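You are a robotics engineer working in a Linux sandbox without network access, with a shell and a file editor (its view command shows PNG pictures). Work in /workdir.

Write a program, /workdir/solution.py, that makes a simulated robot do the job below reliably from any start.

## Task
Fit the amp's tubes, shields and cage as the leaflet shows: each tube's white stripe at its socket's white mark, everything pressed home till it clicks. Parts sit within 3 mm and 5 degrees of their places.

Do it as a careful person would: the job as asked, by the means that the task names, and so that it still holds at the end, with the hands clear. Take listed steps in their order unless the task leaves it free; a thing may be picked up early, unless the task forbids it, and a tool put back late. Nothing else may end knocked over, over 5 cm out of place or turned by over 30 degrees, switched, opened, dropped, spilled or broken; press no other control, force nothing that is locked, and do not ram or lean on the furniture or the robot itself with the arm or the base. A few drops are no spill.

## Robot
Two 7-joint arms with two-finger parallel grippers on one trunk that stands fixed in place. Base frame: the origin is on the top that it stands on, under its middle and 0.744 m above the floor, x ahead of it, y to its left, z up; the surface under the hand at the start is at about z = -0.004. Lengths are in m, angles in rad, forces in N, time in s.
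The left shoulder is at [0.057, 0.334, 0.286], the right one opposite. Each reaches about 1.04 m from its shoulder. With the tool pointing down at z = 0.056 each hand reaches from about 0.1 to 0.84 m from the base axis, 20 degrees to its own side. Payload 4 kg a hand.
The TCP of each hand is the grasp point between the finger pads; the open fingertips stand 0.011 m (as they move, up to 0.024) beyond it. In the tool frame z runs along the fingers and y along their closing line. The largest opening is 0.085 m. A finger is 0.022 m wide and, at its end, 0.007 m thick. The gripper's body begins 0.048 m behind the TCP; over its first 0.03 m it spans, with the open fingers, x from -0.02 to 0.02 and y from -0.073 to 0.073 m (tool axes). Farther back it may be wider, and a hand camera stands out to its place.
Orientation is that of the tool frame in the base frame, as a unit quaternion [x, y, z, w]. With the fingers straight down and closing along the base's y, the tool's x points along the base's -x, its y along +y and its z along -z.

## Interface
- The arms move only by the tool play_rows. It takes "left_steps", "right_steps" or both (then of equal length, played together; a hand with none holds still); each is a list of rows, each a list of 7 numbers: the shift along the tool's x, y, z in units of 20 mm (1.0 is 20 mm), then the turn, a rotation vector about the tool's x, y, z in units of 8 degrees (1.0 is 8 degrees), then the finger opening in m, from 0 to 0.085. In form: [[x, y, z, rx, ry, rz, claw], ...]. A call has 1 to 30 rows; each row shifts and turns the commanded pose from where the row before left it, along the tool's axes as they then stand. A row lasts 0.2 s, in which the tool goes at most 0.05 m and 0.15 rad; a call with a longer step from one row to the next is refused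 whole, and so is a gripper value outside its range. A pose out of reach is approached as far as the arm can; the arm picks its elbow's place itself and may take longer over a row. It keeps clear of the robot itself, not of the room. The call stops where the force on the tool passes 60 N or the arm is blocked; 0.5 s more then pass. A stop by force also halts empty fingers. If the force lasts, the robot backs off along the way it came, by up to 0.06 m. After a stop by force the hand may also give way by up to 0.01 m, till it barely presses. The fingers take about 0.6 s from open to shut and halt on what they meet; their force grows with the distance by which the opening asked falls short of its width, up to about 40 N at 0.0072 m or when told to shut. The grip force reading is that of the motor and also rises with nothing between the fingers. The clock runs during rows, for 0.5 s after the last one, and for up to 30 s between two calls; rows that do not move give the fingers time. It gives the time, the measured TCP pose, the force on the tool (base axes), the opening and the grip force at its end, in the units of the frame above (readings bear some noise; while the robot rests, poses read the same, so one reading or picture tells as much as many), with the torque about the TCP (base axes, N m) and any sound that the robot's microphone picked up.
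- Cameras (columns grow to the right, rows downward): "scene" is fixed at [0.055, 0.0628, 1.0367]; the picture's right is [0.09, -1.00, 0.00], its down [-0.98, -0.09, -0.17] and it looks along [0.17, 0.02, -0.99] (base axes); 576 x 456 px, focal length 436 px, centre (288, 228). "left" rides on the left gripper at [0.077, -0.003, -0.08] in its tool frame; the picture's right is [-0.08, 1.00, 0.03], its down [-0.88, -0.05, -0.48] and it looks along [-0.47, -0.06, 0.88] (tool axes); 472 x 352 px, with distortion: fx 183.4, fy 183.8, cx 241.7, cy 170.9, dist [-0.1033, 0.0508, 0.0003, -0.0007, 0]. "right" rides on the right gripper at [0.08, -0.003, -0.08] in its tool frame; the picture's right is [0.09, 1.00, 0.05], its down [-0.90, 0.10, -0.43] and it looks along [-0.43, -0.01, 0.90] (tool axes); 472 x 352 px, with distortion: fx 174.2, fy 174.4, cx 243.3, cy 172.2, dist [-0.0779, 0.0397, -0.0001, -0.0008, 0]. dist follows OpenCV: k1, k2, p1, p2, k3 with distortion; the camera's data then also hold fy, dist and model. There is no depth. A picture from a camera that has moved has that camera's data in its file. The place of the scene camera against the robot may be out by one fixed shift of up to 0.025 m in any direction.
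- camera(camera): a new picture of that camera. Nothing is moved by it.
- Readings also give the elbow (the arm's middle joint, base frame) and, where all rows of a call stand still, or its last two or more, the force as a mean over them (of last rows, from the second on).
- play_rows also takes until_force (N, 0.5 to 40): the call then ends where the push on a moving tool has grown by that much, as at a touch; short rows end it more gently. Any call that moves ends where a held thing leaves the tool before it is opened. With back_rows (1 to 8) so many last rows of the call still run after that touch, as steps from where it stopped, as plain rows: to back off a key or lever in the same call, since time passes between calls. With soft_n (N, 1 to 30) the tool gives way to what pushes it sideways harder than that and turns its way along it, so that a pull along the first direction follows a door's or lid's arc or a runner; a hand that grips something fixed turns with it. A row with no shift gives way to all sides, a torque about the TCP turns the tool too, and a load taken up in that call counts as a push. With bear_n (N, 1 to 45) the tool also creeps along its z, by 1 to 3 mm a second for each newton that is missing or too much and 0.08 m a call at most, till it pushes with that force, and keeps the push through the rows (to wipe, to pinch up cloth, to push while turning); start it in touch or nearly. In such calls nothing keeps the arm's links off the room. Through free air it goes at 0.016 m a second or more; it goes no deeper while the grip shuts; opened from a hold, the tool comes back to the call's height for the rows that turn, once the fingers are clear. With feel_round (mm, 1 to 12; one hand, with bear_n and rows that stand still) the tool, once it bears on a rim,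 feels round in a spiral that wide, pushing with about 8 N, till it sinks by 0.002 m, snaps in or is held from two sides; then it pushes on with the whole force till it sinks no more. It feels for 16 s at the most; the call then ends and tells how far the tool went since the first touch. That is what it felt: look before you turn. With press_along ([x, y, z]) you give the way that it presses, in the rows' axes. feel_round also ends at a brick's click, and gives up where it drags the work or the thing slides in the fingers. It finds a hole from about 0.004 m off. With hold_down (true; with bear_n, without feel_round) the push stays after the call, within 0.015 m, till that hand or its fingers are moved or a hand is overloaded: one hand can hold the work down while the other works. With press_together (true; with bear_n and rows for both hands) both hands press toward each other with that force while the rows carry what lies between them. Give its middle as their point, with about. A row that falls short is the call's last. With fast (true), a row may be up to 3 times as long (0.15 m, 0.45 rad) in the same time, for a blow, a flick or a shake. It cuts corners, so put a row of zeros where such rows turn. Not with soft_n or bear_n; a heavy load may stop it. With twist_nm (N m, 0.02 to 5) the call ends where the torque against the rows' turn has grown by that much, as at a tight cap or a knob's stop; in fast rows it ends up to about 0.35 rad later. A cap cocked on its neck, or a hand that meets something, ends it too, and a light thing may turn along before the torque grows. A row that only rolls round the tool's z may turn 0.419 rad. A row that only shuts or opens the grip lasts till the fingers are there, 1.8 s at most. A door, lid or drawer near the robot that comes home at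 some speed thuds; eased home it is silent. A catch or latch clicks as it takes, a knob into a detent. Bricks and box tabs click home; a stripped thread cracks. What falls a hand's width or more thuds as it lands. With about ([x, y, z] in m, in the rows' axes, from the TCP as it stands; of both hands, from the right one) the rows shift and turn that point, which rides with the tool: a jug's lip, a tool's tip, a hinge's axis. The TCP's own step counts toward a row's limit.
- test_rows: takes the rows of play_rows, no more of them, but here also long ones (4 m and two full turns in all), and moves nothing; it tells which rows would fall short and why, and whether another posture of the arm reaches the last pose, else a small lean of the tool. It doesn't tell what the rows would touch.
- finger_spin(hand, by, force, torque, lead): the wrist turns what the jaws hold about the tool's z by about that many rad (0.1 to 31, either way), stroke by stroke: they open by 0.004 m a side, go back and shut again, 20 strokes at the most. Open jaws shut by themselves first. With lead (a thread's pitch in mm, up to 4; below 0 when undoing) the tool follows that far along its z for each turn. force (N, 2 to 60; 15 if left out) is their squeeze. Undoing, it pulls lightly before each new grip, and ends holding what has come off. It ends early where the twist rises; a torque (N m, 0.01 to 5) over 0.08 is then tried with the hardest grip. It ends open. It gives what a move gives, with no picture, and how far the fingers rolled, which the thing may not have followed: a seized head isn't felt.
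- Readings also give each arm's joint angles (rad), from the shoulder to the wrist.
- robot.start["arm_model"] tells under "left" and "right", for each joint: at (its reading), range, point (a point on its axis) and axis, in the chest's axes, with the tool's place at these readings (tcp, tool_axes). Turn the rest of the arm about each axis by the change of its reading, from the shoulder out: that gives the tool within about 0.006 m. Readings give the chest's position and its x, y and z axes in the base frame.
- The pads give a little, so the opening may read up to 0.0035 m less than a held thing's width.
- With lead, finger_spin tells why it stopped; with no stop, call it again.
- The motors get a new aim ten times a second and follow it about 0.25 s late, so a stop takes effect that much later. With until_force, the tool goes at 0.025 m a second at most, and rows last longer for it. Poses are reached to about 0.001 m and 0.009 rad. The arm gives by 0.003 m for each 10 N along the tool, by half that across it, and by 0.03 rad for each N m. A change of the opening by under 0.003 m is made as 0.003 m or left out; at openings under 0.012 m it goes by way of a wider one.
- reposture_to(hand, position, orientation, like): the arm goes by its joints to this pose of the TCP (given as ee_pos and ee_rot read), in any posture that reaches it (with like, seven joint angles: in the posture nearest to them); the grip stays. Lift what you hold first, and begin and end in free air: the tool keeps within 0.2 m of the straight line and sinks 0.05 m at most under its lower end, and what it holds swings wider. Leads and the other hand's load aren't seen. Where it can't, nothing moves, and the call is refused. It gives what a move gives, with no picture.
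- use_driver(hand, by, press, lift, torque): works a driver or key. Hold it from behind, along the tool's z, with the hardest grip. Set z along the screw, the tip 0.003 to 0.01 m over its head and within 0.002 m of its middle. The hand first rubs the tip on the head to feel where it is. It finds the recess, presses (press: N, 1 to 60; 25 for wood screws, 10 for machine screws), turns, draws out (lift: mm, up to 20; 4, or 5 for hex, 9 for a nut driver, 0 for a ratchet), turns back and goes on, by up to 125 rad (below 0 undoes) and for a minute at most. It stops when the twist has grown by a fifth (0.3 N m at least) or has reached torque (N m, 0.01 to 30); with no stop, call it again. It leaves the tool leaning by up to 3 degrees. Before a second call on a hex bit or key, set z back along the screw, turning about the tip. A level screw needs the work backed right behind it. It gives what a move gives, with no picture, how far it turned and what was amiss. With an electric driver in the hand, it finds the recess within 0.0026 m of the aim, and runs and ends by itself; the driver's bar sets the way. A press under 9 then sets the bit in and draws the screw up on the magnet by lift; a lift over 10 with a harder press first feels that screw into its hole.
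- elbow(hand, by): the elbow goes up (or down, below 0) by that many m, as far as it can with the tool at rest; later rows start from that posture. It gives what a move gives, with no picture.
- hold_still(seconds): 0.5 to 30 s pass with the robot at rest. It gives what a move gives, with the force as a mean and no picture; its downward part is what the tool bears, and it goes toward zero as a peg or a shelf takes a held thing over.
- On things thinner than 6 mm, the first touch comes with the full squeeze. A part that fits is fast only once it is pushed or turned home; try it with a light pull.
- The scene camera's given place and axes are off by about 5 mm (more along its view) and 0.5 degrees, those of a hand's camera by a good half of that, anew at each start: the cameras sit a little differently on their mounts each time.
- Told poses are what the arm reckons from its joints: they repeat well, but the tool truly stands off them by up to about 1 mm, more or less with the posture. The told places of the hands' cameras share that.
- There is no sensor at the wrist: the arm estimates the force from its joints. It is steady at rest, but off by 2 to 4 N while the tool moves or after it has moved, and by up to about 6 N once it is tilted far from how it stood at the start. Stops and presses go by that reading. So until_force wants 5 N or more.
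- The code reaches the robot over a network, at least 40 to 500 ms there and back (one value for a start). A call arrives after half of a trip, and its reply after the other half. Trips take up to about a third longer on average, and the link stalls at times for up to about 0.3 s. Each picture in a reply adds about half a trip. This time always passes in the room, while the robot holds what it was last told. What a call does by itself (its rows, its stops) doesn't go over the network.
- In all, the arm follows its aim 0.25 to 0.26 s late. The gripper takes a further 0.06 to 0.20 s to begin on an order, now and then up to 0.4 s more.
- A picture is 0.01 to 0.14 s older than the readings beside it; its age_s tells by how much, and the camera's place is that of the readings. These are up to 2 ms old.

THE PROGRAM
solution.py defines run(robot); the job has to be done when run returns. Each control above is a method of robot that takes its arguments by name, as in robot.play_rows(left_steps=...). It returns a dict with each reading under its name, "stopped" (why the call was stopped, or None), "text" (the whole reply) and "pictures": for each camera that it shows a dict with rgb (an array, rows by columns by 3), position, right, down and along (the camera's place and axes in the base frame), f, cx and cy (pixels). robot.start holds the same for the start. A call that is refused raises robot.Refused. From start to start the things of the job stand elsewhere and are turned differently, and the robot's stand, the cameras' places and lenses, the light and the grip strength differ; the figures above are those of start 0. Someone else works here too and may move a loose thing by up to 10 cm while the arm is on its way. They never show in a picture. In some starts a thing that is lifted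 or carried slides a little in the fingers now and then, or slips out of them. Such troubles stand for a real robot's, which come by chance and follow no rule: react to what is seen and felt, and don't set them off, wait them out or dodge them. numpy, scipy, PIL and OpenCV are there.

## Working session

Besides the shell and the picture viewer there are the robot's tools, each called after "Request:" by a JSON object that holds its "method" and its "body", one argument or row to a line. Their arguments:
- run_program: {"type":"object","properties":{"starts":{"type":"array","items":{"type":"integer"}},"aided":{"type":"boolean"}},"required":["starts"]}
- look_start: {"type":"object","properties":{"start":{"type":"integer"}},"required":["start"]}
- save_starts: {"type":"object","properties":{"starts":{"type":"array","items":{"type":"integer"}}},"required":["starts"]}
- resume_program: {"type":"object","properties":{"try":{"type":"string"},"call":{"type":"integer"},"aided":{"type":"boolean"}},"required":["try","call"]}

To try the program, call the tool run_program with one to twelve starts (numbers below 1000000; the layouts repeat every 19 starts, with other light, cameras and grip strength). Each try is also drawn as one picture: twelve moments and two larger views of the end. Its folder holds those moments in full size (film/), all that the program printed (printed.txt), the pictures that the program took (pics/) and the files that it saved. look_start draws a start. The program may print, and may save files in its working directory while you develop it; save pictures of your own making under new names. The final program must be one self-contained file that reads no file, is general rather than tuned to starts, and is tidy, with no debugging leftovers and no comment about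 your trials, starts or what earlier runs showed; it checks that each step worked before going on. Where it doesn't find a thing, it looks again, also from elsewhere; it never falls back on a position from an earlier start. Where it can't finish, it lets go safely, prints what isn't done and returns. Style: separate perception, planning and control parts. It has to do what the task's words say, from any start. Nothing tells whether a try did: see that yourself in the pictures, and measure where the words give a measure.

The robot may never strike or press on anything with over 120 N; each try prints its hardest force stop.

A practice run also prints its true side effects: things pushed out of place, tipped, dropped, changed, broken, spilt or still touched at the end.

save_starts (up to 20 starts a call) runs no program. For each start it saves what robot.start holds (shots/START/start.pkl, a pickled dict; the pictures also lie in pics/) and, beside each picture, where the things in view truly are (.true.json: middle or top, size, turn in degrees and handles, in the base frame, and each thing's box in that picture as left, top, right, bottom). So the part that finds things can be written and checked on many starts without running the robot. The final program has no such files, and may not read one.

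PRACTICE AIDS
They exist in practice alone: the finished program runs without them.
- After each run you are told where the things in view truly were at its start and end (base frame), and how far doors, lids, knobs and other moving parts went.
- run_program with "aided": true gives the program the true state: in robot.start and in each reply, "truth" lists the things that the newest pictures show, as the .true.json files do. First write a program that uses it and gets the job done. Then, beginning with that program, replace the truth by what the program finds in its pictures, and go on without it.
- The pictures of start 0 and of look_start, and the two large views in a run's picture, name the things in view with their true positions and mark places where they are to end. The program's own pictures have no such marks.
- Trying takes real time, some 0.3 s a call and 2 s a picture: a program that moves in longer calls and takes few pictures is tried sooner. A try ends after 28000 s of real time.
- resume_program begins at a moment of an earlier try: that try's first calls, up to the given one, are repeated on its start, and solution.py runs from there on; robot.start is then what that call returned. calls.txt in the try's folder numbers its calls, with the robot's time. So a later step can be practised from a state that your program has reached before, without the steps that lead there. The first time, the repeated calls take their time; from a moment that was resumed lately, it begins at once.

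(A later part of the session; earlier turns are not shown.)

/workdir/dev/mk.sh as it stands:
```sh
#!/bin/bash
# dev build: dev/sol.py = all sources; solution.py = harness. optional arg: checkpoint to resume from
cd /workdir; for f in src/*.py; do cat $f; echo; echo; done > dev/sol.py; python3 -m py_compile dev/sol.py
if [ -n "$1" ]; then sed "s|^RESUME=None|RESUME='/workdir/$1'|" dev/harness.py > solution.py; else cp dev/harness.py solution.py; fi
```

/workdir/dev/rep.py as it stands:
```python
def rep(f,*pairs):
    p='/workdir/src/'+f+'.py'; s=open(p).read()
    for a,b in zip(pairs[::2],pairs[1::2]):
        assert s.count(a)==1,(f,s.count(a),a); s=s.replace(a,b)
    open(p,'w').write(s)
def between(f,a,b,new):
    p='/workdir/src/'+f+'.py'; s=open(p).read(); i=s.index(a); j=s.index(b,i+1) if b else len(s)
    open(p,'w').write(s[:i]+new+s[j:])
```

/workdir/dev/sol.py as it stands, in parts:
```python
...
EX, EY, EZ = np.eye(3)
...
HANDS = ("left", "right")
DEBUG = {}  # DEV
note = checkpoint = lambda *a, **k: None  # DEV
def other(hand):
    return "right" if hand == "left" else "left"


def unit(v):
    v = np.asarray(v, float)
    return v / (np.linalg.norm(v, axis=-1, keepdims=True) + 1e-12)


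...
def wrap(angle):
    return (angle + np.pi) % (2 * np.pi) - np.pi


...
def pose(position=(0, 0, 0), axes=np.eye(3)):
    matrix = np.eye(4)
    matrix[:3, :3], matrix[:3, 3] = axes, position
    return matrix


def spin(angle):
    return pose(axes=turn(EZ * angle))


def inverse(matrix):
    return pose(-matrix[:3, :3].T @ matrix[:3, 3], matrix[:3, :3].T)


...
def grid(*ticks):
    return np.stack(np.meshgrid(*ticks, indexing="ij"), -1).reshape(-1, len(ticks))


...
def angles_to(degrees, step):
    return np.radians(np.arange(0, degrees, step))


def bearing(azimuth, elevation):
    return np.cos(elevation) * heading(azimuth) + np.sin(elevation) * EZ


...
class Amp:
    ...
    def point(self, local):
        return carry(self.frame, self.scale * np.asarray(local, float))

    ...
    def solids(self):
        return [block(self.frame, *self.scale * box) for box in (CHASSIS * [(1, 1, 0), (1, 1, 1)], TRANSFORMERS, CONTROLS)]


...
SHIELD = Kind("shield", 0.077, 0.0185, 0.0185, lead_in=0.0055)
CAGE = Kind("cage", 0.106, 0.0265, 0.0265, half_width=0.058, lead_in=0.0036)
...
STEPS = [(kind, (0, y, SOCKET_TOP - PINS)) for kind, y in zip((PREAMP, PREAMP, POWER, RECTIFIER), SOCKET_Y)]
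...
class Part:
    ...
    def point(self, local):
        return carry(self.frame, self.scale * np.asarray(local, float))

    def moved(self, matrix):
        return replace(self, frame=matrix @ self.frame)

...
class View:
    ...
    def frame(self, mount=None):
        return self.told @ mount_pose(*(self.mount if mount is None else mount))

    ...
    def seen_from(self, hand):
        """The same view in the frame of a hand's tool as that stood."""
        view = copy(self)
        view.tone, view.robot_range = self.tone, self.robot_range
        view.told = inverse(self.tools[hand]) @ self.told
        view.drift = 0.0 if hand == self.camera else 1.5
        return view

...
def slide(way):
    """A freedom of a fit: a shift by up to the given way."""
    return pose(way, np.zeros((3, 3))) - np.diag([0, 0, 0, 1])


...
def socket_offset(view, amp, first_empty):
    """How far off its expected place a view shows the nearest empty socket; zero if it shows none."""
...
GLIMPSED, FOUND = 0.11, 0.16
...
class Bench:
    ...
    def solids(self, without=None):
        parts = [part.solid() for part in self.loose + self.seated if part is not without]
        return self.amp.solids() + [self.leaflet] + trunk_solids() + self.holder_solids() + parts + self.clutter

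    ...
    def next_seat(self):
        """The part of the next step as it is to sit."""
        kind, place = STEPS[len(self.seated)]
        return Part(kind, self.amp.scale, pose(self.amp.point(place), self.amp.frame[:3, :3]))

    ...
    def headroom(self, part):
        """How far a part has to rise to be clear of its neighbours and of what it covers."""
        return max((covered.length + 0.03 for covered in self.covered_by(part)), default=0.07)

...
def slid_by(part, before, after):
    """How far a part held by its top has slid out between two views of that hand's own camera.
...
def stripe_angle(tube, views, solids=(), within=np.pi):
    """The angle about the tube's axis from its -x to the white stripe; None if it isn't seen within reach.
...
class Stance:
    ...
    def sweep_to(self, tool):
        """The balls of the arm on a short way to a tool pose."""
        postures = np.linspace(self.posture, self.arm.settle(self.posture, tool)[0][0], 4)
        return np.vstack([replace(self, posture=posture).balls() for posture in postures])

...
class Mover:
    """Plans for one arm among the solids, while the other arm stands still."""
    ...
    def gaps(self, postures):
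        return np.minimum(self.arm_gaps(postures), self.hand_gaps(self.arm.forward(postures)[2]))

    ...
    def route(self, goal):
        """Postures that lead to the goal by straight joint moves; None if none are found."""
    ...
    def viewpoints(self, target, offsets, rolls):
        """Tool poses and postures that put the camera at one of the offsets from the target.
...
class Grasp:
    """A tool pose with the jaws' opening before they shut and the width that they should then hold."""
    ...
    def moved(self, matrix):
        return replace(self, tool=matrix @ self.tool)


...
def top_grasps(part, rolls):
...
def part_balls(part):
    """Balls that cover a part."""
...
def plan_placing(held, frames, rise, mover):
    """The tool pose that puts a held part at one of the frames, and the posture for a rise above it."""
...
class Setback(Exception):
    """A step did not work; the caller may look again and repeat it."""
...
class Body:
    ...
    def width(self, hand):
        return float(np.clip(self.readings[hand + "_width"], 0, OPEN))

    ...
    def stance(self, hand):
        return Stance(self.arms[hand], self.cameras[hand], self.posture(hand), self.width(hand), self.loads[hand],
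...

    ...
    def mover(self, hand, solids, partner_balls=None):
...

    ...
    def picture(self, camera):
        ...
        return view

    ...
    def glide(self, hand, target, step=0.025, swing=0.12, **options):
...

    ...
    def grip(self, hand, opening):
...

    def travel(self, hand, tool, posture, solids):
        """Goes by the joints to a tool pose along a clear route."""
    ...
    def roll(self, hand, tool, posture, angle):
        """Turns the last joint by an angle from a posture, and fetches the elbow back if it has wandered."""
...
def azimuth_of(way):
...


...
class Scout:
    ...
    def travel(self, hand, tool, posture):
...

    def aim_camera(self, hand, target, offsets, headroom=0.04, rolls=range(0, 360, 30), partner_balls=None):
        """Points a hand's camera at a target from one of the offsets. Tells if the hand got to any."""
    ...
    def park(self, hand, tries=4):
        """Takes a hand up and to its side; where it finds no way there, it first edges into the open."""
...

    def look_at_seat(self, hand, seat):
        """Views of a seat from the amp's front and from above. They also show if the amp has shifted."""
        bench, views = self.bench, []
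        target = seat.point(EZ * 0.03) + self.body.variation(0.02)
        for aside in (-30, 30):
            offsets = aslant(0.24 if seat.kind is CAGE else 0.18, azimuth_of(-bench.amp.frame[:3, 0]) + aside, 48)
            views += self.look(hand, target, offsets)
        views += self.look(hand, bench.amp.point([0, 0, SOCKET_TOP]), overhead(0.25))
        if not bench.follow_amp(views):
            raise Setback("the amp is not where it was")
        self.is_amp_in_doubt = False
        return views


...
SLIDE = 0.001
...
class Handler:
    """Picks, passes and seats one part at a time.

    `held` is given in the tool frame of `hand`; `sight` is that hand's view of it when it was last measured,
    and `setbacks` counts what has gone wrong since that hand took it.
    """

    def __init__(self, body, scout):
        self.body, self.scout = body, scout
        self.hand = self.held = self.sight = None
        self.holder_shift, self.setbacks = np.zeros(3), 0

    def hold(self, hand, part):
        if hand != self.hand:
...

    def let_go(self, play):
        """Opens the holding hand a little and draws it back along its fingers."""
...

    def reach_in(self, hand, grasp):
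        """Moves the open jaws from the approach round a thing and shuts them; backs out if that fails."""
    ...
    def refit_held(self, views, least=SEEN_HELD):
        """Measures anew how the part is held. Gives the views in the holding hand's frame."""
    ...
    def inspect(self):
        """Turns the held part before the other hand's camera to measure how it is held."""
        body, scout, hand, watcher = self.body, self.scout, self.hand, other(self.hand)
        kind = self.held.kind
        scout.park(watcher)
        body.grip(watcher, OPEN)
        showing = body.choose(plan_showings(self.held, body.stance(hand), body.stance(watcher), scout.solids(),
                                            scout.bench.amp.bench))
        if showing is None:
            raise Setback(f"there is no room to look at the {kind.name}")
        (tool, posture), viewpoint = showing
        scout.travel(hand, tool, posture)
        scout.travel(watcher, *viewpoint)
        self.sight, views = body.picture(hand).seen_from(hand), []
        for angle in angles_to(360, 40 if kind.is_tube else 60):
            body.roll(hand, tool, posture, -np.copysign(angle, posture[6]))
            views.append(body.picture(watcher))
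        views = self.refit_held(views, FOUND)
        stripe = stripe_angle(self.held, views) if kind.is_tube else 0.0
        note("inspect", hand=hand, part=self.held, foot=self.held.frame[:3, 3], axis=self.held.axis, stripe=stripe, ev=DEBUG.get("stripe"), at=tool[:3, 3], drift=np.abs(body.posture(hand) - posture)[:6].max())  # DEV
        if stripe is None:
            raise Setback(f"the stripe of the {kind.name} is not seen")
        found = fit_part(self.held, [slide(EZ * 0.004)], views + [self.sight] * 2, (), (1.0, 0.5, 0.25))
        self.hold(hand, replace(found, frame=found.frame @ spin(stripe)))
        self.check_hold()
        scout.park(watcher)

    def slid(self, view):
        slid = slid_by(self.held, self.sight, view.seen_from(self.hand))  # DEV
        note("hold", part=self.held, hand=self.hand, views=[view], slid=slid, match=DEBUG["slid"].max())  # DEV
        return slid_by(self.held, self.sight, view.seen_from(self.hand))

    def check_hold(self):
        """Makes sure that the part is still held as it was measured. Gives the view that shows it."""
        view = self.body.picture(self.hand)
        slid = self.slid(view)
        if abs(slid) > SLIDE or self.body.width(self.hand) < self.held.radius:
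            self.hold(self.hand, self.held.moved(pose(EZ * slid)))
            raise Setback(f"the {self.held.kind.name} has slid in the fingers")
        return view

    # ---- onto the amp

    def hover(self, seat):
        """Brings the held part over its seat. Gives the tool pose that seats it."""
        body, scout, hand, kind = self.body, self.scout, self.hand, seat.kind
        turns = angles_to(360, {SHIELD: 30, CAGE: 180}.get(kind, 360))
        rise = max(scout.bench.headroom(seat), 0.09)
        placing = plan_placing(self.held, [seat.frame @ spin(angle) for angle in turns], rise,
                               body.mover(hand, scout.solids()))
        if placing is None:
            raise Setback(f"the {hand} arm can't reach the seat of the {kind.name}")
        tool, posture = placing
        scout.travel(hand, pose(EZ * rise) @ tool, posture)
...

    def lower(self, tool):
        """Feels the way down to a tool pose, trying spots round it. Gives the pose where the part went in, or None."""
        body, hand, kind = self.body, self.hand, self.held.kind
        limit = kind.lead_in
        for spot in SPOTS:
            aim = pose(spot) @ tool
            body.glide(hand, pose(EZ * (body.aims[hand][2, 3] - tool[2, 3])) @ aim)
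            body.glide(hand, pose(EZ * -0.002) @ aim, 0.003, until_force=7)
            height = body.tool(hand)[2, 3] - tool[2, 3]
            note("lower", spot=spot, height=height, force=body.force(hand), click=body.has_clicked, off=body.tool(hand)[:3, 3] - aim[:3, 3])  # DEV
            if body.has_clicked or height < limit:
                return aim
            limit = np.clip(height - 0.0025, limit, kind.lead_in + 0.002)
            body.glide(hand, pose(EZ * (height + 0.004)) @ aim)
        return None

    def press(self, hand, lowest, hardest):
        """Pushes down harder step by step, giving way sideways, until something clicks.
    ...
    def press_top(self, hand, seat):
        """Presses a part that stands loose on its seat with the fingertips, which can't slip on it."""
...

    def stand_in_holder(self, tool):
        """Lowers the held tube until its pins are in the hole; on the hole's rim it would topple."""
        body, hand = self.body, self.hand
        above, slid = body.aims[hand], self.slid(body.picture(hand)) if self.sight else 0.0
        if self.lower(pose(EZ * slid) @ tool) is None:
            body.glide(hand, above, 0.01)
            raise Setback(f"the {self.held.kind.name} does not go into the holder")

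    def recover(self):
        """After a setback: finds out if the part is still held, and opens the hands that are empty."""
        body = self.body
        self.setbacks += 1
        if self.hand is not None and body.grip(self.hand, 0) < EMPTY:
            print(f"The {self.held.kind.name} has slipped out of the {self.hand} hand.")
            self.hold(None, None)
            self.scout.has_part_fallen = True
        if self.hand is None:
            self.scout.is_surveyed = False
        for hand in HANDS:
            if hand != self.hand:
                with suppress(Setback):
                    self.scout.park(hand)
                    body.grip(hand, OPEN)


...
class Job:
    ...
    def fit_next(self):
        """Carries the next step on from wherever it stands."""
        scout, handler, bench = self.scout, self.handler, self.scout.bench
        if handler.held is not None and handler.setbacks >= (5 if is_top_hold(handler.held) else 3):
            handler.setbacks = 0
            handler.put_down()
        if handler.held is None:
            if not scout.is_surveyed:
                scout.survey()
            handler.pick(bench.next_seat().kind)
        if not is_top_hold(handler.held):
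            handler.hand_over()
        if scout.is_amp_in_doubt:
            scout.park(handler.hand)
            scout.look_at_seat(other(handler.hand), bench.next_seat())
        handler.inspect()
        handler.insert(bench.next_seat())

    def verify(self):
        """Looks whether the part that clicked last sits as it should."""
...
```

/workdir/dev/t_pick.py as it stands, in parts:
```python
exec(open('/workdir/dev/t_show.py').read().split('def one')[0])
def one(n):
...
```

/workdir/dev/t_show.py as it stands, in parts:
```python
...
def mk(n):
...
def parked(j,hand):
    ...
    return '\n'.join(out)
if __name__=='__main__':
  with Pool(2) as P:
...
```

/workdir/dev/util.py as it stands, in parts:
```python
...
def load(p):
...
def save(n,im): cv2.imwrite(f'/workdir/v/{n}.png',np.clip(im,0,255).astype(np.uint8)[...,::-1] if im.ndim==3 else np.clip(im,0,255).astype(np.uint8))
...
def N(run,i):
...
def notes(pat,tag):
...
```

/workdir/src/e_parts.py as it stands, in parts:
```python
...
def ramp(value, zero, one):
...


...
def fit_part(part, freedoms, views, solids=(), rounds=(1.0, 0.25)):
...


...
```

```bash
cd /workdir && cat > /tmp/v.py <<'EOF'
import re,glob,numpy as np
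np.set_printoptions(precision=1,suppress=True)
vec=lambda l,k:np.array(re.search(k+r'=\[([^\]]*)\]',l)[1].split(),float)
for f in sorted(glob.glob('/workdir/runs/02[35]*/log.txt')):
    last=None; sl=None; nh=0
    for l in open(f):
        l=l.split('TRUTH')[0]; w=l.split()
        if w[5] in('shut','verify'): last=None
        if w[5]=='hold':
            nh+=1; s=float(re.search(r'slid=(\S+)',l)[1])
            if abs(s)>.001: sl=(nh,round(s*1000,1))
        if w[5]=='inspect':
            st=re.search(r'stripe=(\S+)',l)[1]
            cur=vec(l,'foot'),vec(l,'axis'),float(st) if st!='None' else np.nan
            if last is not None and sl: print(f.split('/')[3],w[0],w[6],sl,'foot',(cur[0]-last[0])*1000,'axis',np.degrees(cur[1]-last[1])[:2],'stripe',round(np.degrees(cur[2]),1))
            last=cur; sl=None; nh=0
EOF
python3 /tmp/v.py | sort -k4,4 | cut -c5-
```

```text
start55 167 rectifier (1, 3.2) foot [-0.1 -0.1 -1.2] axis [-0.  -0.2] stripe 182.4
start55 39 preamp (1, 2.0) foot [3.9 0.5 0.6] axis [-6.4 -1.2] stripe 178.7
start55 52 preamp (1, 1.2) foot [0.2 0.3 1.3] axis [ 0.3 -0. ] stripe 178.1
start56 107 preamp (1, 1.2) foot [2.8 0.2 2.7] axis [-0.6 -0.8] stripe 180.9
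start56 120 preamp (1, 7.2) foot [ 2.  -0.9  3.9] axis [-2.1  1.5] stripe 177.0
start56 153 preamp (1, 2.4) foot [ 8.2 -0.2  7. ] axis [-10.1  -0.6] stripe 181.5
start56 347 cage (1, 6.4) foot [-3.2  0.1  3.9] axis [ 1.4 -0.2] stripe 180.0
start56 357 cage (1, 2.8) foot [ 0.3  0.3 -0.5] axis [-0.1  0.1] stripe 180.0
start56 94 preamp (1, 5.2) foot [4.2 0.7 1.3] axis [-6.1 -0.8] stripe 178.7
start58 112 preamp (1, 1.6) foot [-0.7  0.  -0.1] axis [0.7 0.7] stripe 182.9
start58 72 preamp (1, 4.8) foot [0.6 0.5 1. ] axis [-1.6 -0.1] stripe 181.7
start58 85 preamp (1, 4.8) foot [ 4.  -0.2  1.3] axis [-3.   0.4] stripe 178.9
start58 98 preamp (1, 4.0) foot [-3.6  0.2  6.6] axis [ 3.1 -0.9] stripe 178.0
start62 300 cage (1, 2.0) foot [ 0.  -0.5  0.2] axis [0.  0.3] stripe 180.0
start62 36 preamp (1, 1.6) foot [-0.6  0.7  0.5] axis [ 1.6 -1.3] stripe 178.0
start62 49 preamp (1, 1.2) foot [-0.8 -0.1  3.3] axis [0.7 0.2] stripe 183.0
start62 62 preamp (1, 4.0) foot [8.4 0.4 5.5] axis [-8.3 -0.6] stripe nan
start62 87 preamp (1, 2.8) foot [1.3 0.1 3.3] axis [-0.  -0.2] stripe 179.7
start64 116 preamp (1, 6.0) foot [ 1.8 -0.8  3. ] axis [-1.6  0.5] stripe 180.7
start64 315 cage (1, 2.4) foot [-9.9  0.5  4.3] axis [ 3.8 -0.3] stripe 180.0
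start64 37 preamp (1, 4.0) foot [ 0.2 -0.1  0.5] axis [-1.2  0.1] stripe 182.1
start66 396 cage (1, 4.0) foot [3.1 0.3 6.2] axis [-1.8 -0.1] stripe 180.0
start66 406 cage (1, 8.8) foot [9.8 0.2 4.8] axis [-4.2  0.3] stripe 180.0
start66 94 preamp (1, 1.2) foot [-1.6  0.2 -0.3] axis [ 3.  -0.2] stripe 180.1
start67 189 rectifier (1, 2.8) foot [-2.6 -0.6  2. ] axis [2.4 0.6] stripe 182.4
start67 236 shield (1, -4.0) foot [3.1 0.5 3.5] axis [ 0.9 -1.2] stripe 180.0
start67 314 cage (1, -8.4) foot [ 0.7 -2.9 -5.1] axis [0.6 1.9] stripe 180.0
start67 324 cage (1, 1.6) foot [-0.2  2.7  1.2] axis [-0.1 -2. ] stripe 180.0
start67 334 cage (1, 6.0) foot [0.5 1.5 5.8] axis [ 0.7 -0.3] stripe 180.0
start67 36 preamp (1, 3.2) foot [0.2 0.2 4.1] axis [-0.9 -0.3] stripe 181.9
start67 49 preamp (1, 3.2) foot [-4.1  0.3  3.5] axis [ 3.4 -0.6] stripe 179.6
start68 111 preamp (1, 4.0) foot [ 0.7 -0.3  3. ] axis [-1.4  0.4] stripe 179.9
start68 208 power (1, 5.6) foot [-3.2  0.2  1. ] axis [ 2.5 -0.3] stripe 179.6
start68 340 cage (1, 4.8) foot [-0.5 -0.3  0.1] axis [0.1 0.2] stripe 180.0
start68 350 cage (1, 5.6) foot [-3.2  0.2  7.1] axis [ 0.6 -0.1] stripe 180.0
start68 360 cage (1, 4.8) foot [-9.4  0.2  3.8] axis [4.6 0.1] stripe 180.0
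start68 387 cage (1, 3.6) foot [-1.1 -0.7  0.2] axis [0.3 0.4] stripe 180.0
start68 85 preamp (1, 2.8) foot [-1.1 -0.1  3.9] axis [2.3 0. ] stripe 180.4
start68 98 preamp (1, 2.4) foot [-1.4 -0.1  2.8] axis [1.4 0.3] stripe 181.5
start69 143 rectifier (1, 4.8) foot [-1.4 -0.8  2.8] axis [0.6 0.2] stripe 179.3
start69 260 cage (1, 2.8) foot [-0.9  0.8  2. ] axis [-0.2 -0.3] stripe 180.0
start42 108 preamp (1, 1.2) foot [-6.1 -0.6  3. ] axis [5.4 1.1] stripe 1.9
start42 121 preamp (1, 2.4) foot [0.3 0.  0.6] axis [-0.5  0.6] stripe -1.8
start42 156 preamp (1, 3.6) foot [-3.1  0.3  6.2] axis [2.1 0.1] stripe 0.1
start42 169 preamp (1, 4.4) foot [ 1.1 -0.5  1.2] axis [-0.5  0.1] stripe 1.4
start42 264 power (1, 4.8) foot [ 6.  -0.3 10.6] axis [-3.8  0.8] stripe 2.5
start42 277 power (1, 8.0) foot [0.2 0.7 0.9] axis [ 0.2 -1.5] stripe 0.8
start42 491 shield (1, -8.8) foot [0.1 0.  0. ] axis [-0.2 -0.1] stripe 0.0
start42 534 shield (1, -5.6) foot [ 0.3 -0.3  0.3] axis [-0.4  0.5] stripe 0.0
start42 608 shield (1, -3.6) foot [-0.4  0.3  2.3] axis [ 0.3 -0.3] stripe 0.0
start43 95 preamp (1, 1.2) foot [-1.2  1.   0.5] axis [ 1.8 -0.5] stripe 0.7
start55 121 preamp (1, 3.2) foot [3.8 0.1 3.4] axis [-3.1  0.2] stripe -0.6
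start55 134 preamp (1, 2.4) foot [ 1.5 -0.2  1.2] axis [-2.2  1.1] stripe -0.6
start55 147 preamp (1, 2.4) foot [ 1.8 -0.4  0.7] axis [0.5 0.3] stripe 2.4
start55 209 power (1, 2.4) foot [-0.2  0.1  0.3] axis [-0.2 -0.4] stripe -1.9
start55 319 shield (1, -8.8) foot [-2.9 -0.1 -2.2] axis [0.5 0.2] stripe 0.0
start62 130 preamp (1, 2.0) foot [-1.7 -0.2  0.7] axis [0.4 0.1] stripe 1.0
start62 143 preamp (1, 1.6) foot [2.3 0.4 1.4] axis [-1.8 -0.1] stripe -0.9
start62 297 rectifier (1, 3.2) foot [ 0.1 -0.2  2.4] axis [ 0.5 -0. ] stripe -0.1
start62 348 rectifier (1, 2.0) foot [-4.  -0.2  1. ] axis [ 2.3 -0.3] stripe 1.1
start62 38 preamp (1, 4.0) foot [ 2.4 -0.8  5.3] axis [-5.8  1.3] stripe -2.4
start62 51 preamp (1, 3.2) foot [-2.   0.6  2.3] axis [ 4.9 -0.5] stripe 2.4
start65 166 power (1, 1.2) foot [ 0.7 -0.5  0.5] axis [0.5 0.4] stripe 2.2
start65 37 preamp (1, 2.0) foot [ 1.1 -0.2  4.4] axis [ 1.9 -0.3] stripe 1.7
start65 50 preamp (1, 4.0) foot [-0.6 -0.1  0.5] axis [0.1 0.5] stripe -0.9
start68 138 power (1, 3.6) foot [0.3 0.1 1.5] axis [1.3 0.4] stripe 1.3
start68 171 power (1, 4.8) foot [1.1 0.3 4.1] axis [-0.1 -0.1] stripe -0.1
start68 344 rectifier (1, 7.6) foot [-0.3 -2.6 12.9] axis [0.1 1.2] stripe 0.6
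start68 379 rectifier (1, 5.6) foot [0.1 0.6 0.3] axis [ 0.9 -0.4] stripe 2.3
start68 71 preamp (1, 1.6) foot [ 0.3  0.  -0.1] axis [-1.5  0. ] stripe 0.8
start56 47 preamp (2, 3.2) foot [ 1.1 -0.9  2.5] axis [-0.8  1. ] stripe 179.6
start58 146 preamp (2, 2.0) foot [ 0.2 -0.3  2.2] axis [-1.  0.] stripe 174.6
start64 305 cage (2, 5.2) foot [ 0.1 -0.4  4.8] axis [0.2 0.2] stripe 180.0
start66 138 power (2, 1.2) foot [-2.6  0.8  2.3] axis [ 2.3 -0.4] stripe 178.6
start66 189 rectifier (2, 1.6) foot [-3.5 -0.1  0.8] axis [ 2.2 -0. ] stripe 179.6
start66 219 rectifier (2, 2.8) foot [1.5 0.1 2.6] axis [-0.9 -0.1] stripe 180.1
start66 434 cage (2, 4.0) foot [2.4 0.3 2.7] axis [-1.1 -0.1] stripe 180.0
start67 226 shield (2, -4.0) foot [ -0.1  -0.1 -13.3] axis [0.7 0.5] stripe 180.0
start67 403 cage (2, 2.8) foot [1.5 0.4 1.8] axis [-0.5 -0.1] stripe 180.0
start68 330 cage (2, 6.0) foot [-1.  -0.1  9.5] axis [ 0.6 -0.1] stripe 180.0
start68 40 preamp (2, 4.0) foot [1.1 0.1 3.4] axis [-0.7 -0.2] stripe 177.8
start69 37 preamp (2, 3.2) foot [-0.5 -0.5  3.7] axis [0.4 0.8] stripe 178.2
start42 95 preamp (2, 8.4) foot [-0.8  0.3  7.5] axis [ 0.8 -1.4] stripe -1.7
start43 110 preamp (2, 1.6) foot [3.7 0.3 5.3] axis [-3.7 -0.8] stripe -0.8
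start43 54 preamp (2, 3.2) foot [6.2 0.2 5. ] axis [-9.1 -0.2] stripe 0.7
start55 196 power (2, 1.2) foot [ 1.4 -0.6  4. ] axis [-0.6  1.4] stripe 2.1
start55 330 shield (2, 3.6) foot [ 1.  -0.1  0.2] axis [1.3 0.2] stripe 0.0
start55 341 shield (2, -6.0) foot [-0.6  0.1 -1.3] axis [-3.1 -0.2] stripe 0.0
start55 429 cage (2, 5.2) foot [-0.6  0.   6.1] axis [ 0.3 -0.1] stripe 0.0
start62 284 rectifier (2, 2.4) foot [1.5 0.5 5. ] axis [-1.2 -0.3] stripe 7.4
start62 382 rectifier (2, -3.2) foot [22.5  0.4 -1.6] axis [-15.3  -0.5] stripe 0.6
start62 87 preamp (2, 8.0) foot [ 0.1 -0.1  6.3] axis [ 0.9 -0. ] stripe -0.3
start65 105 preamp (2, 4.0) foot [0.4 0.6 3.3] axis [-1.1 -0.5] stripe -0.2
start65 180 power (2, 2.4) foot [4.2 0.3 2.9] axis [-3.4 -0.5] stripe -0.7
start68 204 power (2, 2.8) foot [ 7.8 -0.5  2.2] axis [-5. -0.] stripe 0.2
start66 205 rectifier (3, 2.4) foot [ 1.5 -0.3  3.6] axis [-1.   0.1] stripe 182.0
start66 369 cage (3, 2.4) foot [-2.2  0.6  3.9] axis [ 0.9 -0.3] stripe 180.0
start66 46 preamp (3, 3.6) foot [-0.9 -0.1  2.6] axis [1.  0.6] stripe 179.1
start67 249 shield (3, 1.2) foot [ 0.2 -0.2 -0.2] axis [-0.2  0.8] stripe 180.0
start67 365 cage (3, 2.4) foot [3.4 0.1 9.8] axis [-3.6 -0.5] stripe 180.0
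start43 40 preamp (3, 2.8) foot [-1.6  0.4  5.6] axis [ 3.3 -0.5] stripe -0.9
start62 313 rectifier (3, 4.4) foot [ 0.3 -0.   2. ] axis [-0.4  0.2] stripe 0.4
start65 278 rectifier (3, 2.4) foot [0.4 0.5 2.5] axis [ 0.4 -0.4] stripe -1.3
start42 449 shield (4, -4.4) foot [ 0.   0.  -1.1] axis [-0. -0.] stripe 0.0
start42 481 shield (4, -5.2) foot [  0.1   0.1 -10.3] axis [-3.   0.3] stripe 0.0
```

```bash
cd /workdir && for d in runs/025_*; do sed 's/TRUTH.*//' $d/log.txt | grep -v -e roll -e checkpoint | awk -v d=$(basename $d) '/ putdown /{p=1; printf "\n%s %s %s: ", d, $1, $2} p&&/ hold /{match($0,/slid=[^ ]*/); printf "%s ", substr($0,RSTART,RLENGTH)} p&&/ lower /{match($0,/height=[^ ]*/); printf "%.1f ", 1000*substr($0,RSTART+7,RLENGTH-7)} p&&/ setback /{printf "[%s] ", substr($0,index($0,"text=")+5,45)} p&&/ examine /{match($0,/score=.*ends/); printf "%s", substr($0,RSTART,RLENGTH); p=0} p&&/ inspect /{p=0}' | cut -c1-330; done
```

```text
025_start42 26 c170: slid=0 2.2 [the preamp tube has to be gripped anew] score=0.3261 shift=[ 0.0001 -0.001   0.0017] ends
025_start42 123 c497: slid=0 -1.2 [the preamp tube has to be gripped anew] score=0.2996 shift=[-0.0005 -0.001   0.0017] ends
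025_start42 171 c669: slid=0 0.0 [the preamp tube has to be gripped anew] score=0.2734 shift=[ 0.     -0.0006  0.0013] ends
025_start42 279 c1086: slid=0 0.4 [the power tube has to be gripped anew] score=0.4678 shift=[0.0002 0.     0.0013] ends
025_start42 762 c2784: 

025_start43 56 c252: [the right arm was stopped: stopped (right han] score=0.5365 shift=[0.0003 0.0001 0.0006] ends
025_start43 147 c555: slid=0.0024 8.7 [the preamp tube has to be gripped anew] score=0.421 shift=[ 0.0002 -0.0002  0.0012] ends

025_start45 26 c170: slid=0 0.7 [the preamp tube has to be gripped anew] score=0.3358 shift=[-0.0001  0.0005  0.0012] ends
025_start45 686 c2282: 

025_start55 64 c298: slid=0 0.5 [the preamp tube has to be gripped anew] score=0.3597 shift=[-0.0001  0.0004  0.0008] ends

025_start57 122 c656: slid=0.0004 -1.7 [the power tube has to be gripped anew] score=0.4773 shift=[0.0004 0.0007 0.0013] ends

025_start59 56 c336: slid=0.0004 -0.1 [the preamp tube has to be gripped anew] score=0.3082 shift=[-0.0003  0.0001  0.0008] ends

025_start60 136 c1249: 

025_start62 53 c234: slid=0 -2.6 [the preamp tube has to be gripped anew] score=0.1805 shift=[-0.      0.0002 -0.0015] ends
025_start62 249 c951: slid=0 -0.8 [the rectifier has to be gripped anew] score=0.3138 shift=[-0.0002  0.0009 -0.    ] ends
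025_start62 315 c1177: slid=0.0004 -1.0 [the rectifier has to be gripped anew] score=0.3278 shift=[0.0002 0.     0.0001] ends
025_start62 350 c1330: slid=-0.0032 11.7 11.4 11.5 11.7 11.4 11.6 11.4 11.4 11.4 11.4 11.4 11.4 11.3 11.4 11.1 11.4 11.5 11.4 [the rectifier does not go into the holder] 
025_start62 384 c1416: slid=0.004 -0.9 [the rectifier has to be gripped anew] score=0.2846 shift=[0.0002 0.0004 0.0001] ends

025_start63 146 c663: 

025_start65 133 c542: slid=0 -0.8 [the power tube has to be gripped anew] score=0.4366 shift=[0.0004 0.0002 0.002 ] ends
025_start65 182 c720: slid=0 8.5 [the power tube has to be gripped anew] score=0.4636 shift=[-0.0001 -0.0001  0.0006] ends

025_start68 173 c669: slid=0.0028 8.0 7.8 8.2 7.9 7.8 7.9 7.9 7.9 7.5 7.9 8.2 7.7 7.8 7.8 7.9 7.9 7.8 7.3 [the power tube does not go into the holder] 
025_start68 206 c754: slid=0 8.8 8.8 9.1 9.0 8.8 8.8 9.1 8.7 9.2 9.1 9.2 9.0 9.0 8.0 8.2 9.0 8.8 8.8 [the power tube does not go into the holder] 
025_start68 252 c871: slid=0 -0.9 [the power tube has to be gripped anew] score=0.5018 shift=[-0.0002 -0.0001  0.0013] ends
025_start68 311 c1119: slid=0 -1.8 [the rectifier has to be gripped anew] score=0.396 shift=[-0.0004  0.0002  0.0015] ends
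025_start68 346 c1270: slid=0.0004 -0.7 [the rectifier has to be gripped anew] score=0.4656 shift=[-0.     -0.0003  0.001 ] ends
025_start68 381 c1416: slid=0.0044 9.4 [the rectifier has to be gripped anew] [no rectifier is in sight] [no rectifier is in sight] [no rectifier is in sight] [no rectifier is in sight] [no rectifier is in sight] [no rectifier is in sight] [no rectifier is in sight] [no rectifier is in sight] [no rectifier is in sight] [no recti
```

```bash
cd /workdir && sed -n '/^def socket_offset/,$p' src/d_amp.py; cat > /tmp/v.py <<'EOF'
exec(open('/workdir/dev/util.py').read())
import re
vec=lambda l,k:np.array(re.search(k+r'=\[([^\]]*)\]',l)[1].split(),float)
V=[];H=[];L={}
for f in sorted(glob.glob('/workdir/runs/02[35]*/log.txt')):
    n=0
    for l in open(f):
        l=l.split('TRUTH')[0]; w=l.split()
        if w[5]=='verify': V.append(np.linalg.norm(vec(l,'shift')))
        if w[5]=='hover': H.append(np.linalg.norm(vec(l,'offset'))); n=0; kind=w[6]
        if w[5]=='lower': n+=1
        if w[5]=='pressed' and n: L.setdefault(kind,[]).append(n); n=0
print(np.percentile(V,[50,90,99])*1000,np.percentile(H,[10,50,90,99])*1000)
for k,v in L.items(): print(k,np.bincount(v))
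S=np.array([np.linalg.norm(k['found'].frame[:3,3]-k['part'].frame[:3,3]) for _,k in notes('025*','lineup')]); print(len(S),np.percentile(S,[50,90,100])*1000)
EOF
python3 /tmp/v.py
```

```text
def socket_offset(view, amp, first_empty):
    """How far off its expected place a view shows the nearest empty socket; zero if it shows none."""
    for index in (0, 1, 3):
        if index >= first_empty and (pixel := sight_socket(view, amp, index, 0.006)) is not None:
            (ray,), expected = view.rays([pixel]), amp.socket(index)
            return view.eye + ray * (expected[2] - view.eye[2]) / ray[2] - expected
    return np.zeros(3)


def calibrate(views, amp, mounts):
    """Fits the amp and corrects the hand cameras' mounts, from views with the hands turned many ways.

    Gives the amp, or None if a camera saw too few sockets.
    """
    for reach in (0.016, 0.005):
        sights = [(k, index, pixel) for k, view in enumerate(views) for index in (0, 1, 3)
                  if (pixel := sight_socket(view, amp, index, reach)) is not None]
        if any(len({k for k, _, _ in sights if views[k].camera == hand}) < 3 for hand in HANDS):
            return None

        def misfit(values):
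            trial, errors = amp.nudged(values[:5]), values[17:].reshape(-1, 3)
            mount = dict(zip(HANDS, values[5:17].reshape(2, 6)))
            pixels = [views[k].project(trial.socket(index) + errors[k], mount[views[k].camera]) - pixel
                      for k, index, pixel in sights]
            return np.concatenate([np.ravel(pixels) / 0.25, errors.ravel() / 0.0004,
                                   values[5:17] / np.tile(np.repeat([0.004, 0.006], 3), 2)])

        start = np.concatenate([np.zeros(5), mounts["left"], mounts["right"], np.zeros(3 * len(views))])
        values = least_squares(misfit, start, loss="soft_l1", f_scale=2, x_scale=0.003, max_nfev=25).x
        amp = amp.nudged(values[:5])
        mounts["left"][:], mounts["right"][:] = values[5:11], values[11:17]
    return amp
[0.7071 1.3    1.6503] [0.     0.1414 1.1045 1.5965]
preamp [ 0 42  1]
power [ 0 20  0  0  0  0  0  0  0  0  0  0  0  0  0  1]
rectifier [ 0 17  0  2]
shield [ 0 13  2  7  2  2  2]
cage [0 8 1 2 0 0 0 0 0 0 0 1]
36 [0.7641 1.4959 2.1627]
```

```bash
cd /workdir && cat > /tmp/e.py <<'EOF'
exec(open('/workdir/dev/rep.py').read())
between('t_hands','        self.sight, views = body.picture(hand).seen_from(hand), []','    def lower(self, tool):','''        sight, views = body.picture(hand).seen_from(hand), []
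        for angle in angles_to(360, 40 if kind.is_tube else 60):
            body.roll(hand, tool, posture, -np.copysign(angle, posture[6]))
            views.append(body.picture(watcher))
        views = self.refit_held(views, FOUND)
        stripe = stripe_angle(self.held, views) if kind.is_tube else 0.0
        note("inspect", hand=hand, part=self.held, foot=self.held.frame[:3, 3], axis=self.held.axis, stripe=stripe, ev=DEBUG.get("stripe"), at=tool[:3, 3], drift=np.abs(body.posture(hand) - posture)[:6].max())  # DEV
        if stripe is None:
            raise Setback(f"the stripe of the {kind.name} is not seen")
        found = fit_part(self.held, [slide(EZ * 0.004)], views + [sight] * 2, (), (1.0, 0.5, 0.25))
        self.hold(hand, replace(found, frame=found.frame @ spin(stripe)))
        self.sight, self.has_slid = sight, False
        scout.park(watcher)

    def slid(self, view):
        slid = slid_by(self.held, self.sight, view.seen_from(self.hand))  # DEV
        note("hold", part=self.held, hand=self.hand, views=[view], slid=slid, match=DEBUG["slid"].max())  # DEV
        return slid_by(self.held, self.sight, view.seen_from(self.hand))

    def check_hold(self):
        """Makes sure that the part is still held as it was measured."""
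        if abs(self.slid(self.body.picture(self.hand))) > SLIDE or self.body.width(self.hand) < self.held.radius:
            self.has_slid = True
            raise Setback(f"the {self.held.kind.name} has slid in the fingers")

    # ---- onto the amp

    def hover(self, seat):
        """Brings the held part over its seat. Gives the tool pose that seats it."""
        body, scout, hand, kind = self.body, self.scout, self.hand, seat.kind
        turns = angles_to(360, {SHIELD: 30, CAGE: 180}.get(kind, 360))
        rise = max(scout.bench.headroom(seat), 0.09)
        placing = plan_placing(self.held, [seat.frame @ spin(angle) for angle in turns], rise,
                               body.mover(hand, scout.solids()))
        if placing is None:
            raise Setback(f"the {hand} arm can't reach the seat of the {kind.name}")
        tool, posture = placing
        scout.travel(hand, pose(EZ * rise) @ tool, posture)
        return tool

    def line_up(self, tool):
        """Has the other hand's camera look once more at a part that hangs above a tool pose. Gives the pose put right.

        The earlier measure is the finer one, and stands unless the part has slid since.
        """
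        body, bench, hand, before = self.body, self.scout.bench, self.hand, self.held
        rise, goal = pose(EZ * (body.aims[hand][2, 3] - tool[2, 3])), tool @ before.frame
        views = self.scout.look_at_load(other(hand), before.moved(body.tool(hand)), body.stance(hand).sweep_to(tool))
        own = body.picture(hand)
        self.has_slid |= self.sight is None or abs(self.slid(own)) > SLIDE
        raw, was = views + [own], self.has_slid  # DEV
        *views, self.sight = self.refit_held(views + [own], FOUND)
        self.has_slid |= len(views) > 0 and np.linalg.norm(self.held.frame[:2, 3] - before.frame[:2, 3]) > 0.003
        off = before.kind.is_tube and views and stripe_angle(self.held, views[-1:], within=0.3) or 0.0
        note("lineup", hand=hand, part=before, found=self.held, views=raw, count=len(views), slid=(was, self.has_slid), foot=self.held.frame[:3, 3] - before.frame[:3, 3], tilt=np.degrees(self.held.axis - before.axis)[:2], off=np.degrees(off), score=self.held.score, offset=socket_offset(own, bench.amp, len(bench.seated)), goal=Part(before.kind, 1, goal), bench=bench)  # DEV
        if not self.has_slid:
            self.hold(hand, before)
            goal = pose(socket_offset(own, bench.amp, len(bench.seated))) @ goal
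        tool = goal @ spin(-off * ramp(abs(off), -0.02, 0.06)) @ inverse(self.held.frame)
        body.glide(hand, rise @ tool)
        body.has_clicked = False
        return tool

    def insert(self, seat):
        """Lowers the held part onto its seat, presses it home and lets go."""
        body, scout, hand, kind = self.body, self.scout, self.hand, seat.kind
        tool = self.line_up(self.hover(seat))
        above, held = body.aims[hand], self.held
        try:
            body.glide(hand, pose(EZ * 0.018) @ tool, 0.005, until_force=7)
            self.check_hold()
            if (tool := self.lower(tool)) is None:
                self.check_hold()
                scout.is_amp_in_doubt = True
                raise Setback(f"the {kind.name} does not go onto its seat")
            force = self.press(hand, tool[2, 3] - 0.0025, 44)
            if not body.has_clicked:
                height = body.tool(hand)[2, 3] - tool[2, 3] - self.slid(body.picture(hand))
                if force < 10 or height > kind.lead_in + 0.002:
                    scout.is_amp_in_doubt = True
                    raise Setback(f"the {kind.name} has missed its seat")
        except Setback:
            if not body.has_clicked:
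                body.glide(hand, above, 0.01)
                raise
        regrasp = Grasp(body.aims[hand], body.width(hand) + 0.009, body.width(hand))
        self.let_go(0.009)
        if not body.has_clicked:
            self.press_top(hand, seat)
        if not body.has_clicked:
            body.grip(hand, regrasp.opening)
            self.reach_in(hand, regrasp)
            self.hold(hand, held)
            body.glide(hand, above, 0.01)
            raise Setback(f"the {kind.name} did not click home")
        scout.bench.seated.append(seat)
        scout.has_part_fallen = False

''')
between('t_hands','    def stand_in_holder(self, tool):','    def recover(self):','''    def stand_in_holder(self, tool):
        """Lowers the held tube until its pins are in the hole; on the hole's rim it would topple."""
        body, hand = self.body, self.hand
        tool, above = self.line_up(tool), body.aims[hand]
        if self.lower(tool) is None:
            body.glide(hand, above, 0.01)
            raise Setback(f"the {self.held.kind.name} does not go into the holder")

''')
rep('t_hands','''    `held` is given in the tool frame of `hand`; `sight` is that hand's view of it when it was last measured,
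    and `setbacks` counts what has gone wrong since that hand took it.
''','''    `held` is given in the tool frame of `hand`; `sight` is that hand's view of it when it was last measured.
    `has_slid` tells if it slid since it was inspected, and `setbacks` what went wrong since the hand took it.
''','''        self.holder_shift, self.setbacks = np.zeros(3), 0
''','''        self.holder_shift, self.has_slid, self.setbacks = np.zeros(3), False, 0
''')
rep('s_scout','''    def look_at_seat(self, hand, seat):''','''    def look_at_load(self, hand, part, partner_balls):
        """Views of the part in the other hand: from this hand's side, and then from the amp's front."""
        distance, views = {CAGE: 0.21, SHIELD: 0.16}.get(part.kind, 0.15), []
        front, side = azimuth_of(-self.bench.amp.frame[:3, 0]), 1 if hand == "right" else -1
        for asides in ((70, 55, 85, 40), (0, -12, 12, -20, 20)):
            offsets = [(distance + more) * bearing(*np.radians([front + side * aside, elevation]))
                       for more, aside, elevation in grid((0, 0.03), asides, (20, 35))]
            if self.aim_camera(hand, part.point(EZ * part.kind.anchor), offsets, partner_balls=partner_balls):
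                views.append(self.body.picture(hand))
        return views

    def look_at_seat(self, hand, seat):''')
rep('u_job','''            scout.look_at_seat(other(handler.hand), bench.next_seat())
        handler.inspect()
''','''            scout.look_at_seat(other(handler.hand), bench.next_seat())
            handler.sight = None
        if handler.sight is None:
            handler.inspect()
''')
EOF
python3 /tmp/e.py && dev/mk.sh && cat > dev/t_load.py <<'EOF'
__name__='x'
exec(open('/workdir/dev/t_show.py').read())
def one(n):
    j=mk(n); B=j.scout.bench; amp=B.amp; P={h:parked(j,h) for h in HANDS}; out=[]
    for i,(kind,_) in enumerate(STEPS):
        p=Part(kind,amp.scale,pose()); B.seated=[Part(k,amp.scale,pose(amp.point(pl),amp.frame[:3,:3])) for k,pl in STEPS[:i]]
        seat=B.next_seat(); rng=np.random.default_rng(n*7+i)
        for h in HANDS:
            g=next(top_grasps(p,[rng.uniform(0,6.28)])); held=p.moved(inverse(g.tool))
            H=replace(P[h],width=g.width,load=part_balls(held)); t=time.time(); rise=max(B.headroom(seat),.09)
            pl=plan_placing(held,[seat.frame@spin(a) for a in angles_to(360,{SHIELD:30,CAGE:180}.get(kind,360))],rise,Mover(H,P[other(h)],j.scout.solids()))
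            if not pl: out.append(f'{i}{h[0]}:NOPLACE'); continue
            tool,q=pl; H=replace(H,posture=q); part=held.moved(pose(EZ*rise)@tool); W=P[other(h)]
            distance={CAGE: 0.21, SHIELD: 0.16}.get(kind,0.15); front,side=azimuth_of(-amp.frame[:3,0]),1 if other(h)=='right' else -1; s=''
            for asides in ((70, 55, 85, 40), (0, -12, 12, -20, 20)):
                offsets = [(distance + more) * bearing(*np.radians([front + side * aside, elevation])) for more, aside, elevation in grid((0, 0.03), asides, (20, 35))]
                m=Mover(W,H,j.scout.solids(),H.sweep_to(tool)); tg=part.point(EZ*kind.anchor)
                v=[x for x in m.viewpoints(tg,offsets,range(0,360,30))[:3] if Mover(W,H,j.scout.solids()).route(x[1])]
                if v: W=replace(W,posture=v[0][1]); e=(v[0][0]@W.camera)[:3,3]-tg; s+='%d/%d,'%(round(np.degrees(wrap(np.radians(azimuth_of(e)-front)))*side),round(np.degrees(np.arcsin(unit(e)[2]))))
                else: s+='NONE,'
            out.append(f'{i}{h[0]}:{s}')
    return str(n)+' '+' '.join(out)
for n in sys.argv[1:]: print(one(int(n)))
EOF
time python3 dev/t_load.py 0 3 5 8 11 14 16
```

```text
Still running in the background as job /tmp/bash_jobs.1000/40ee9474c85e (pid 11231).
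```

```bash
cat /tmp/bash_jobs.1000/40ee9474c85e/stdout /tmp/bash_jobs.1000/40ee9474c85e/stderr; top -b -n1 | head -12
```

```text
top - 07:47:32 up 10:19,  0 users,  load average: 1.06, 0.94, 0.64
Tasks: 88 total, 2 running, 86 sleep, 0 d-sleep, 0 stopped, 0 zombie
%Cpu(s): 50.0 us,  0.0 sy,  0.0 ni, 50.0 id,  0.0 wa,  0.0 hi,  0.0 si,  0.0 st 
MiB Mem :   3983.7 total,   3476.1 free,    440.2 used,    327.9 buff/cache     
MiB Swap:      0.0 total,      0.0 free,      0.0 used.   3543.6 avail Mem 

  PID USER      PR  NI    VIRT    RES    SHR S  %CPU  %MEM     TIME+ COMMAND
11255 agent     20   0  423820 107280  52508 R  99.1   2.6   9:45.12 python3.13
    1 root      10 -10   67768  14872  10140 S   0.0   0.4   2:50.43 process_a+
    2 root      20   0       0      0      0 S   0.0   0.0   0:00.01 kthreadd
    3 root      20   0       0      0      0 S   0.0   0.0   0:00.00 pool_work+
    4 root       0 -20       0      0      0 I   0.0   0.0   0:00.00 kworker/R+
```

```bash
kill -- -$(cat /tmp/bash_jobs.1000/40ee9474c85e/pid); cd /workdir; python3 - <<'EOF'
s=open('dev/t_load.py').read()
s=s.replace("v=[x for x in m.viewpoints(tg,offsets,range(0,360,30))[:3] if Mover(W,H,j.scout.solids()).route(x[1])]","vp=m.viewpoints(tg,offsets,range(0,360,30))[:3]; t1=time.time(); v=list(islice((x for x in vp if Mover(W,H,j.scout.solids()).route(x[1])),1)); s+='(%d,%.0fs,g%.3f)'%(len(vp),time.time()-t1,Mover(W,H,j.scout.solids()).gaps(W.posture[None])[0])")
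s=s.replace("out.append(f'{i}{h[0]}:{s}')","print(f'{n} {i}{h[0]}:{s} %.0fs'%(time.time()-t),flush=True)")
open('dev/t_load.py','w').write(s)
EOF
timeout 150 python3 dev/t_load.py 0 3
```

```text
0 0l:(3,0s,g0.060)85/35,(3,8s,g0.022)NONE, 8s
0 0r:(3,0s,g0.060)70/35,(2,7s,g0.041)-20/20, 8s
0 1l:(3,0s,g0.060)85/20,(3,4s,g0.018)0/20, 4s
0 1r:(1,0s,g0.060)85/20,(2,5s,g0.025)NONE, 6s
0 2l:(3,0s,g0.060)70/20,(2,5s,g0.018)-12/35, 5s
0 2r:(3,0s,g0.060)85/35,(3,10s,g0.016)NONE, 11s
0 3l:(3,0s,g0.060)70/20,(1,3s,g0.050)NONE, 4s
0 3r:(2,0s,g0.060)85/35,(3,7s,g0.028)0/35, 7s
0 4l:(3,0s,g0.060)85/35,(3,8s,g0.019)NONE, 8s
0 4r:(3,0s,g0.060)70/20,(0,0s,g0.017)NONE, 1s
0 5l:(3,0s,g0.060)70/35,(2,5s,g0.030)NONE, 6s
0 5r:(3,0s,g0.060)70/35,(1,3s,g0.024)-20/35, 3s
0 6l:(3,0s,g0.060)70/20,(3,2s,g0.046)-12/35, 2s
0 6r:(3,0s,g0.060)70/20,(3,10s,g0.037)NONE, 10s
0 
3 0l:(1,0s,g0.060)85/35,(2,3s,g0.032)-20/35, 3s
3 0r:(3,0s,g0.060)70/35,(1,3s,g0.034)NONE, 3s
3 1l:(0,0s,g0.060)NONE,(0,0s,g0.060)NONE, 0s
3 1r:(3,0s,g0.060)70/35,(1,3s,g0.028)NONE, 3s
3 2l:(3,0s,g0.060)85/20,(3,11s,g0.021)NONE, 11s
3 2r:(3,0s,g0.060)70/35,(3,9s,g0.017)NONE, 9s
3 3l:(2,0s,g0.060)85/35,(2,1s,g0.044)-12/20, 1s
3 3r:(2,0s,g0.060)70/35,(3,8s,g0.020)NONE, 9s
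3 4l:(1,1s,g0.060)70/20,(1,2s,g0.019)NONE, 3s
3 4r:(3,0s,g0.060)70/35,(0,0s,g0.039)NONE, 0s
3 5l:(0,0s,g0.060)NONE,(0,0s,g0.060)NONE, 0s
3 5r:(3,0s,g0.060)70/35,(0,0s,g0.030)NONE, 0s
3 6l:(3,0s,g0.060)85/20,(3,0s,g0.034)0/35, 0s
3 6r:(3,0s,g0.060)85/20,(3,9s,g0.036)NONE, 9s
3 
```

```bash
cd /workdir; cat > dev/t_load2.py <<'EOF'
__name__='x'
exec(open('/workdir/dev/t_show.py').read())
__name__='__main__'
AS=(-20,0,20,40,60,80,100,120); EL=(8,20,35); DI=(0,.03,.07)
def one(n):
    j=mk(n); B=j.scout.bench; amp=B.amp; P={h:parked(j,h) for h in HANDS}; out=[]
    for i,(kind,_) in enumerate(STEPS):
        if (i+n)%2: continue
        p=Part(kind,amp.scale,pose()); B.seated=[Part(k,amp.scale,pose(amp.point(pl),amp.frame[:3,:3])) for k,pl in STEPS[:i]]
        seat=B.next_seat(); rng=np.random.default_rng(n*7+i)
        for h in HANDS:
            g=next(top_grasps(p,[rng.uniform(0,6.28)])); held=p.moved(inverse(g.tool))
            H=replace(P[h],width=g.width,load=part_balls(held)); t=time.time(); rise=max(B.headroom(seat),.09)
            pl=plan_placing(held,[seat.frame@spin(a) for a in angles_to(360,{SHIELD:30,CAGE:180}.get(kind,360))],rise,Mover(H,P[other(h)],j.scout.solids()))
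            if not pl: continue
            tool,q=pl; H=replace(H,posture=q); part=held.moved(pose(EZ*rise)@tool); W=P[other(h)]
            distance={CAGE: 0.21, SHIELD: 0.16}.get(kind,0.15); front,side=azimuth_of(-amp.frame[:3,0]),1 if other(h)=='right' else -1; s=[]
            m=Mover(W,H,j.scout.solids(),H.sweep_to(tool)); tg=part.point(EZ*kind.anchor); m2=Mover(W,H,j.scout.solids()); m2._search=lambda *a:None
            for more,el,aside in grid(DI,EL,AS):
                vp=m.viewpoints(tg,[(distance + more) * bearing(*np.radians([front + side * aside, el]))],range(0,360,30))
                s.append((len(vp)>0,bool(vp and m2.route(vp[0][1]))))
            out.append(s)
    return out
with Pool(2) as P: R=np.array(sum(P.map(one,range(19)),[])).reshape(-1,3,3,len(AS),2)
print(len(R),AS); np.save('/tmp/load.npy',R)
for a,d in enumerate(DI):
    for b,e in enumerate(EL): print(d,e,np.int32(100*R[:,a,b,:,0].mean(0)),np.int32(100*R[:,a,b,:,1].mean(0)))
print('any',np.int32(100*R.max((1,2)).mean(0)).T)
EOF
time timeout 550 python3 dev/t_load2.py
```

```text
134 (-20, 0, 20, 40, 60, 80, 100, 120)
0 8 [16 27 14  0  2 21 30 19] [ 0  0  0  0  0 11 23 13]
0 20 [38 31  7  2  6 39 44 34] [ 0  0  0  0  0 17 32 31]
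0 35 [ 8  4  0  1  6 50 61 52] [ 0  0  0  0  4 32 50 46]
0.03 8 [33 38 22  2 15 47 69 61] [ 0  0  0  0  8 30 50 47]
0.03 20 [54 48 15  7 13 59 65 64] [ 0  0  0  1  8 35 49 55]
0.03 35 [ 7  8  3  5 17 88 97 97] [ 0  0  0  0  8 67 91 94]
0.07 8 [52 58 29  3 21 94 97 95] [ 0  0  0  0 17 91 88 92]
0.07 20 [65 57 20 15 33 97 99 97] [ 0  0  2  5 28 76 79 91]
0.07 35 [  9  14  16  23  51  97 100  99] [ 0  0  1  5 40 92 97 96]
any [[ 88  88  50  29  56  99 100 100]
 [  0   0   2   9  49  99 100 100]]
real	1m25.917s
user	2m30.994s
sys	0m9.879s
```

```bash
cd /workdir; cat > /tmp/v.py <<'EOF'
exec(open('/workdir/dev/util.py').read())
import re,ast
rows=[]
for f in sorted(glob.glob('/workdir/runs/025*/log.txt')):
    off=None
    for l in open(f):
        w=l.split()
        if w[5]=='inspect': off=None
        if w[5]=='lineup': off=float(re.search(r' off=(\S+)',l)[1])
        if w[5]=='verify' and w[6] in('preamp','power','rectifier') and 'TRUTH' in l:
            k=N(f.split('/')[3],int(w[0])); T=k['truth']; ch=[t for t in T if 'chassis' in t['name']]
            if not ch: continue
            t=min((t for t in T if w[6] in t['name']),key=lambda t:np.linalg.norm(t['centre']-k['part'].middle))
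            e=(t['yaw']-ch[0]['yaw']+180)%360-180; c=0 if off is None else off*ramp(abs(np.radians(off)),-.02,.06)
            rows.append((f.split('/')[3][9:],w[6],off,e,round(e+c,1),None if off is None else round(e+c-off,1),k['stripe'] and round(k['stripe'],1)))
for r in rows: print(*r)
EOF
python3 /tmp/v.py | column -c 180
```

```text
bash: column: command not found
Exception ignored on flushing sys.stdout:
BrokenPipeError: [Errno 32] Broken pipe
```

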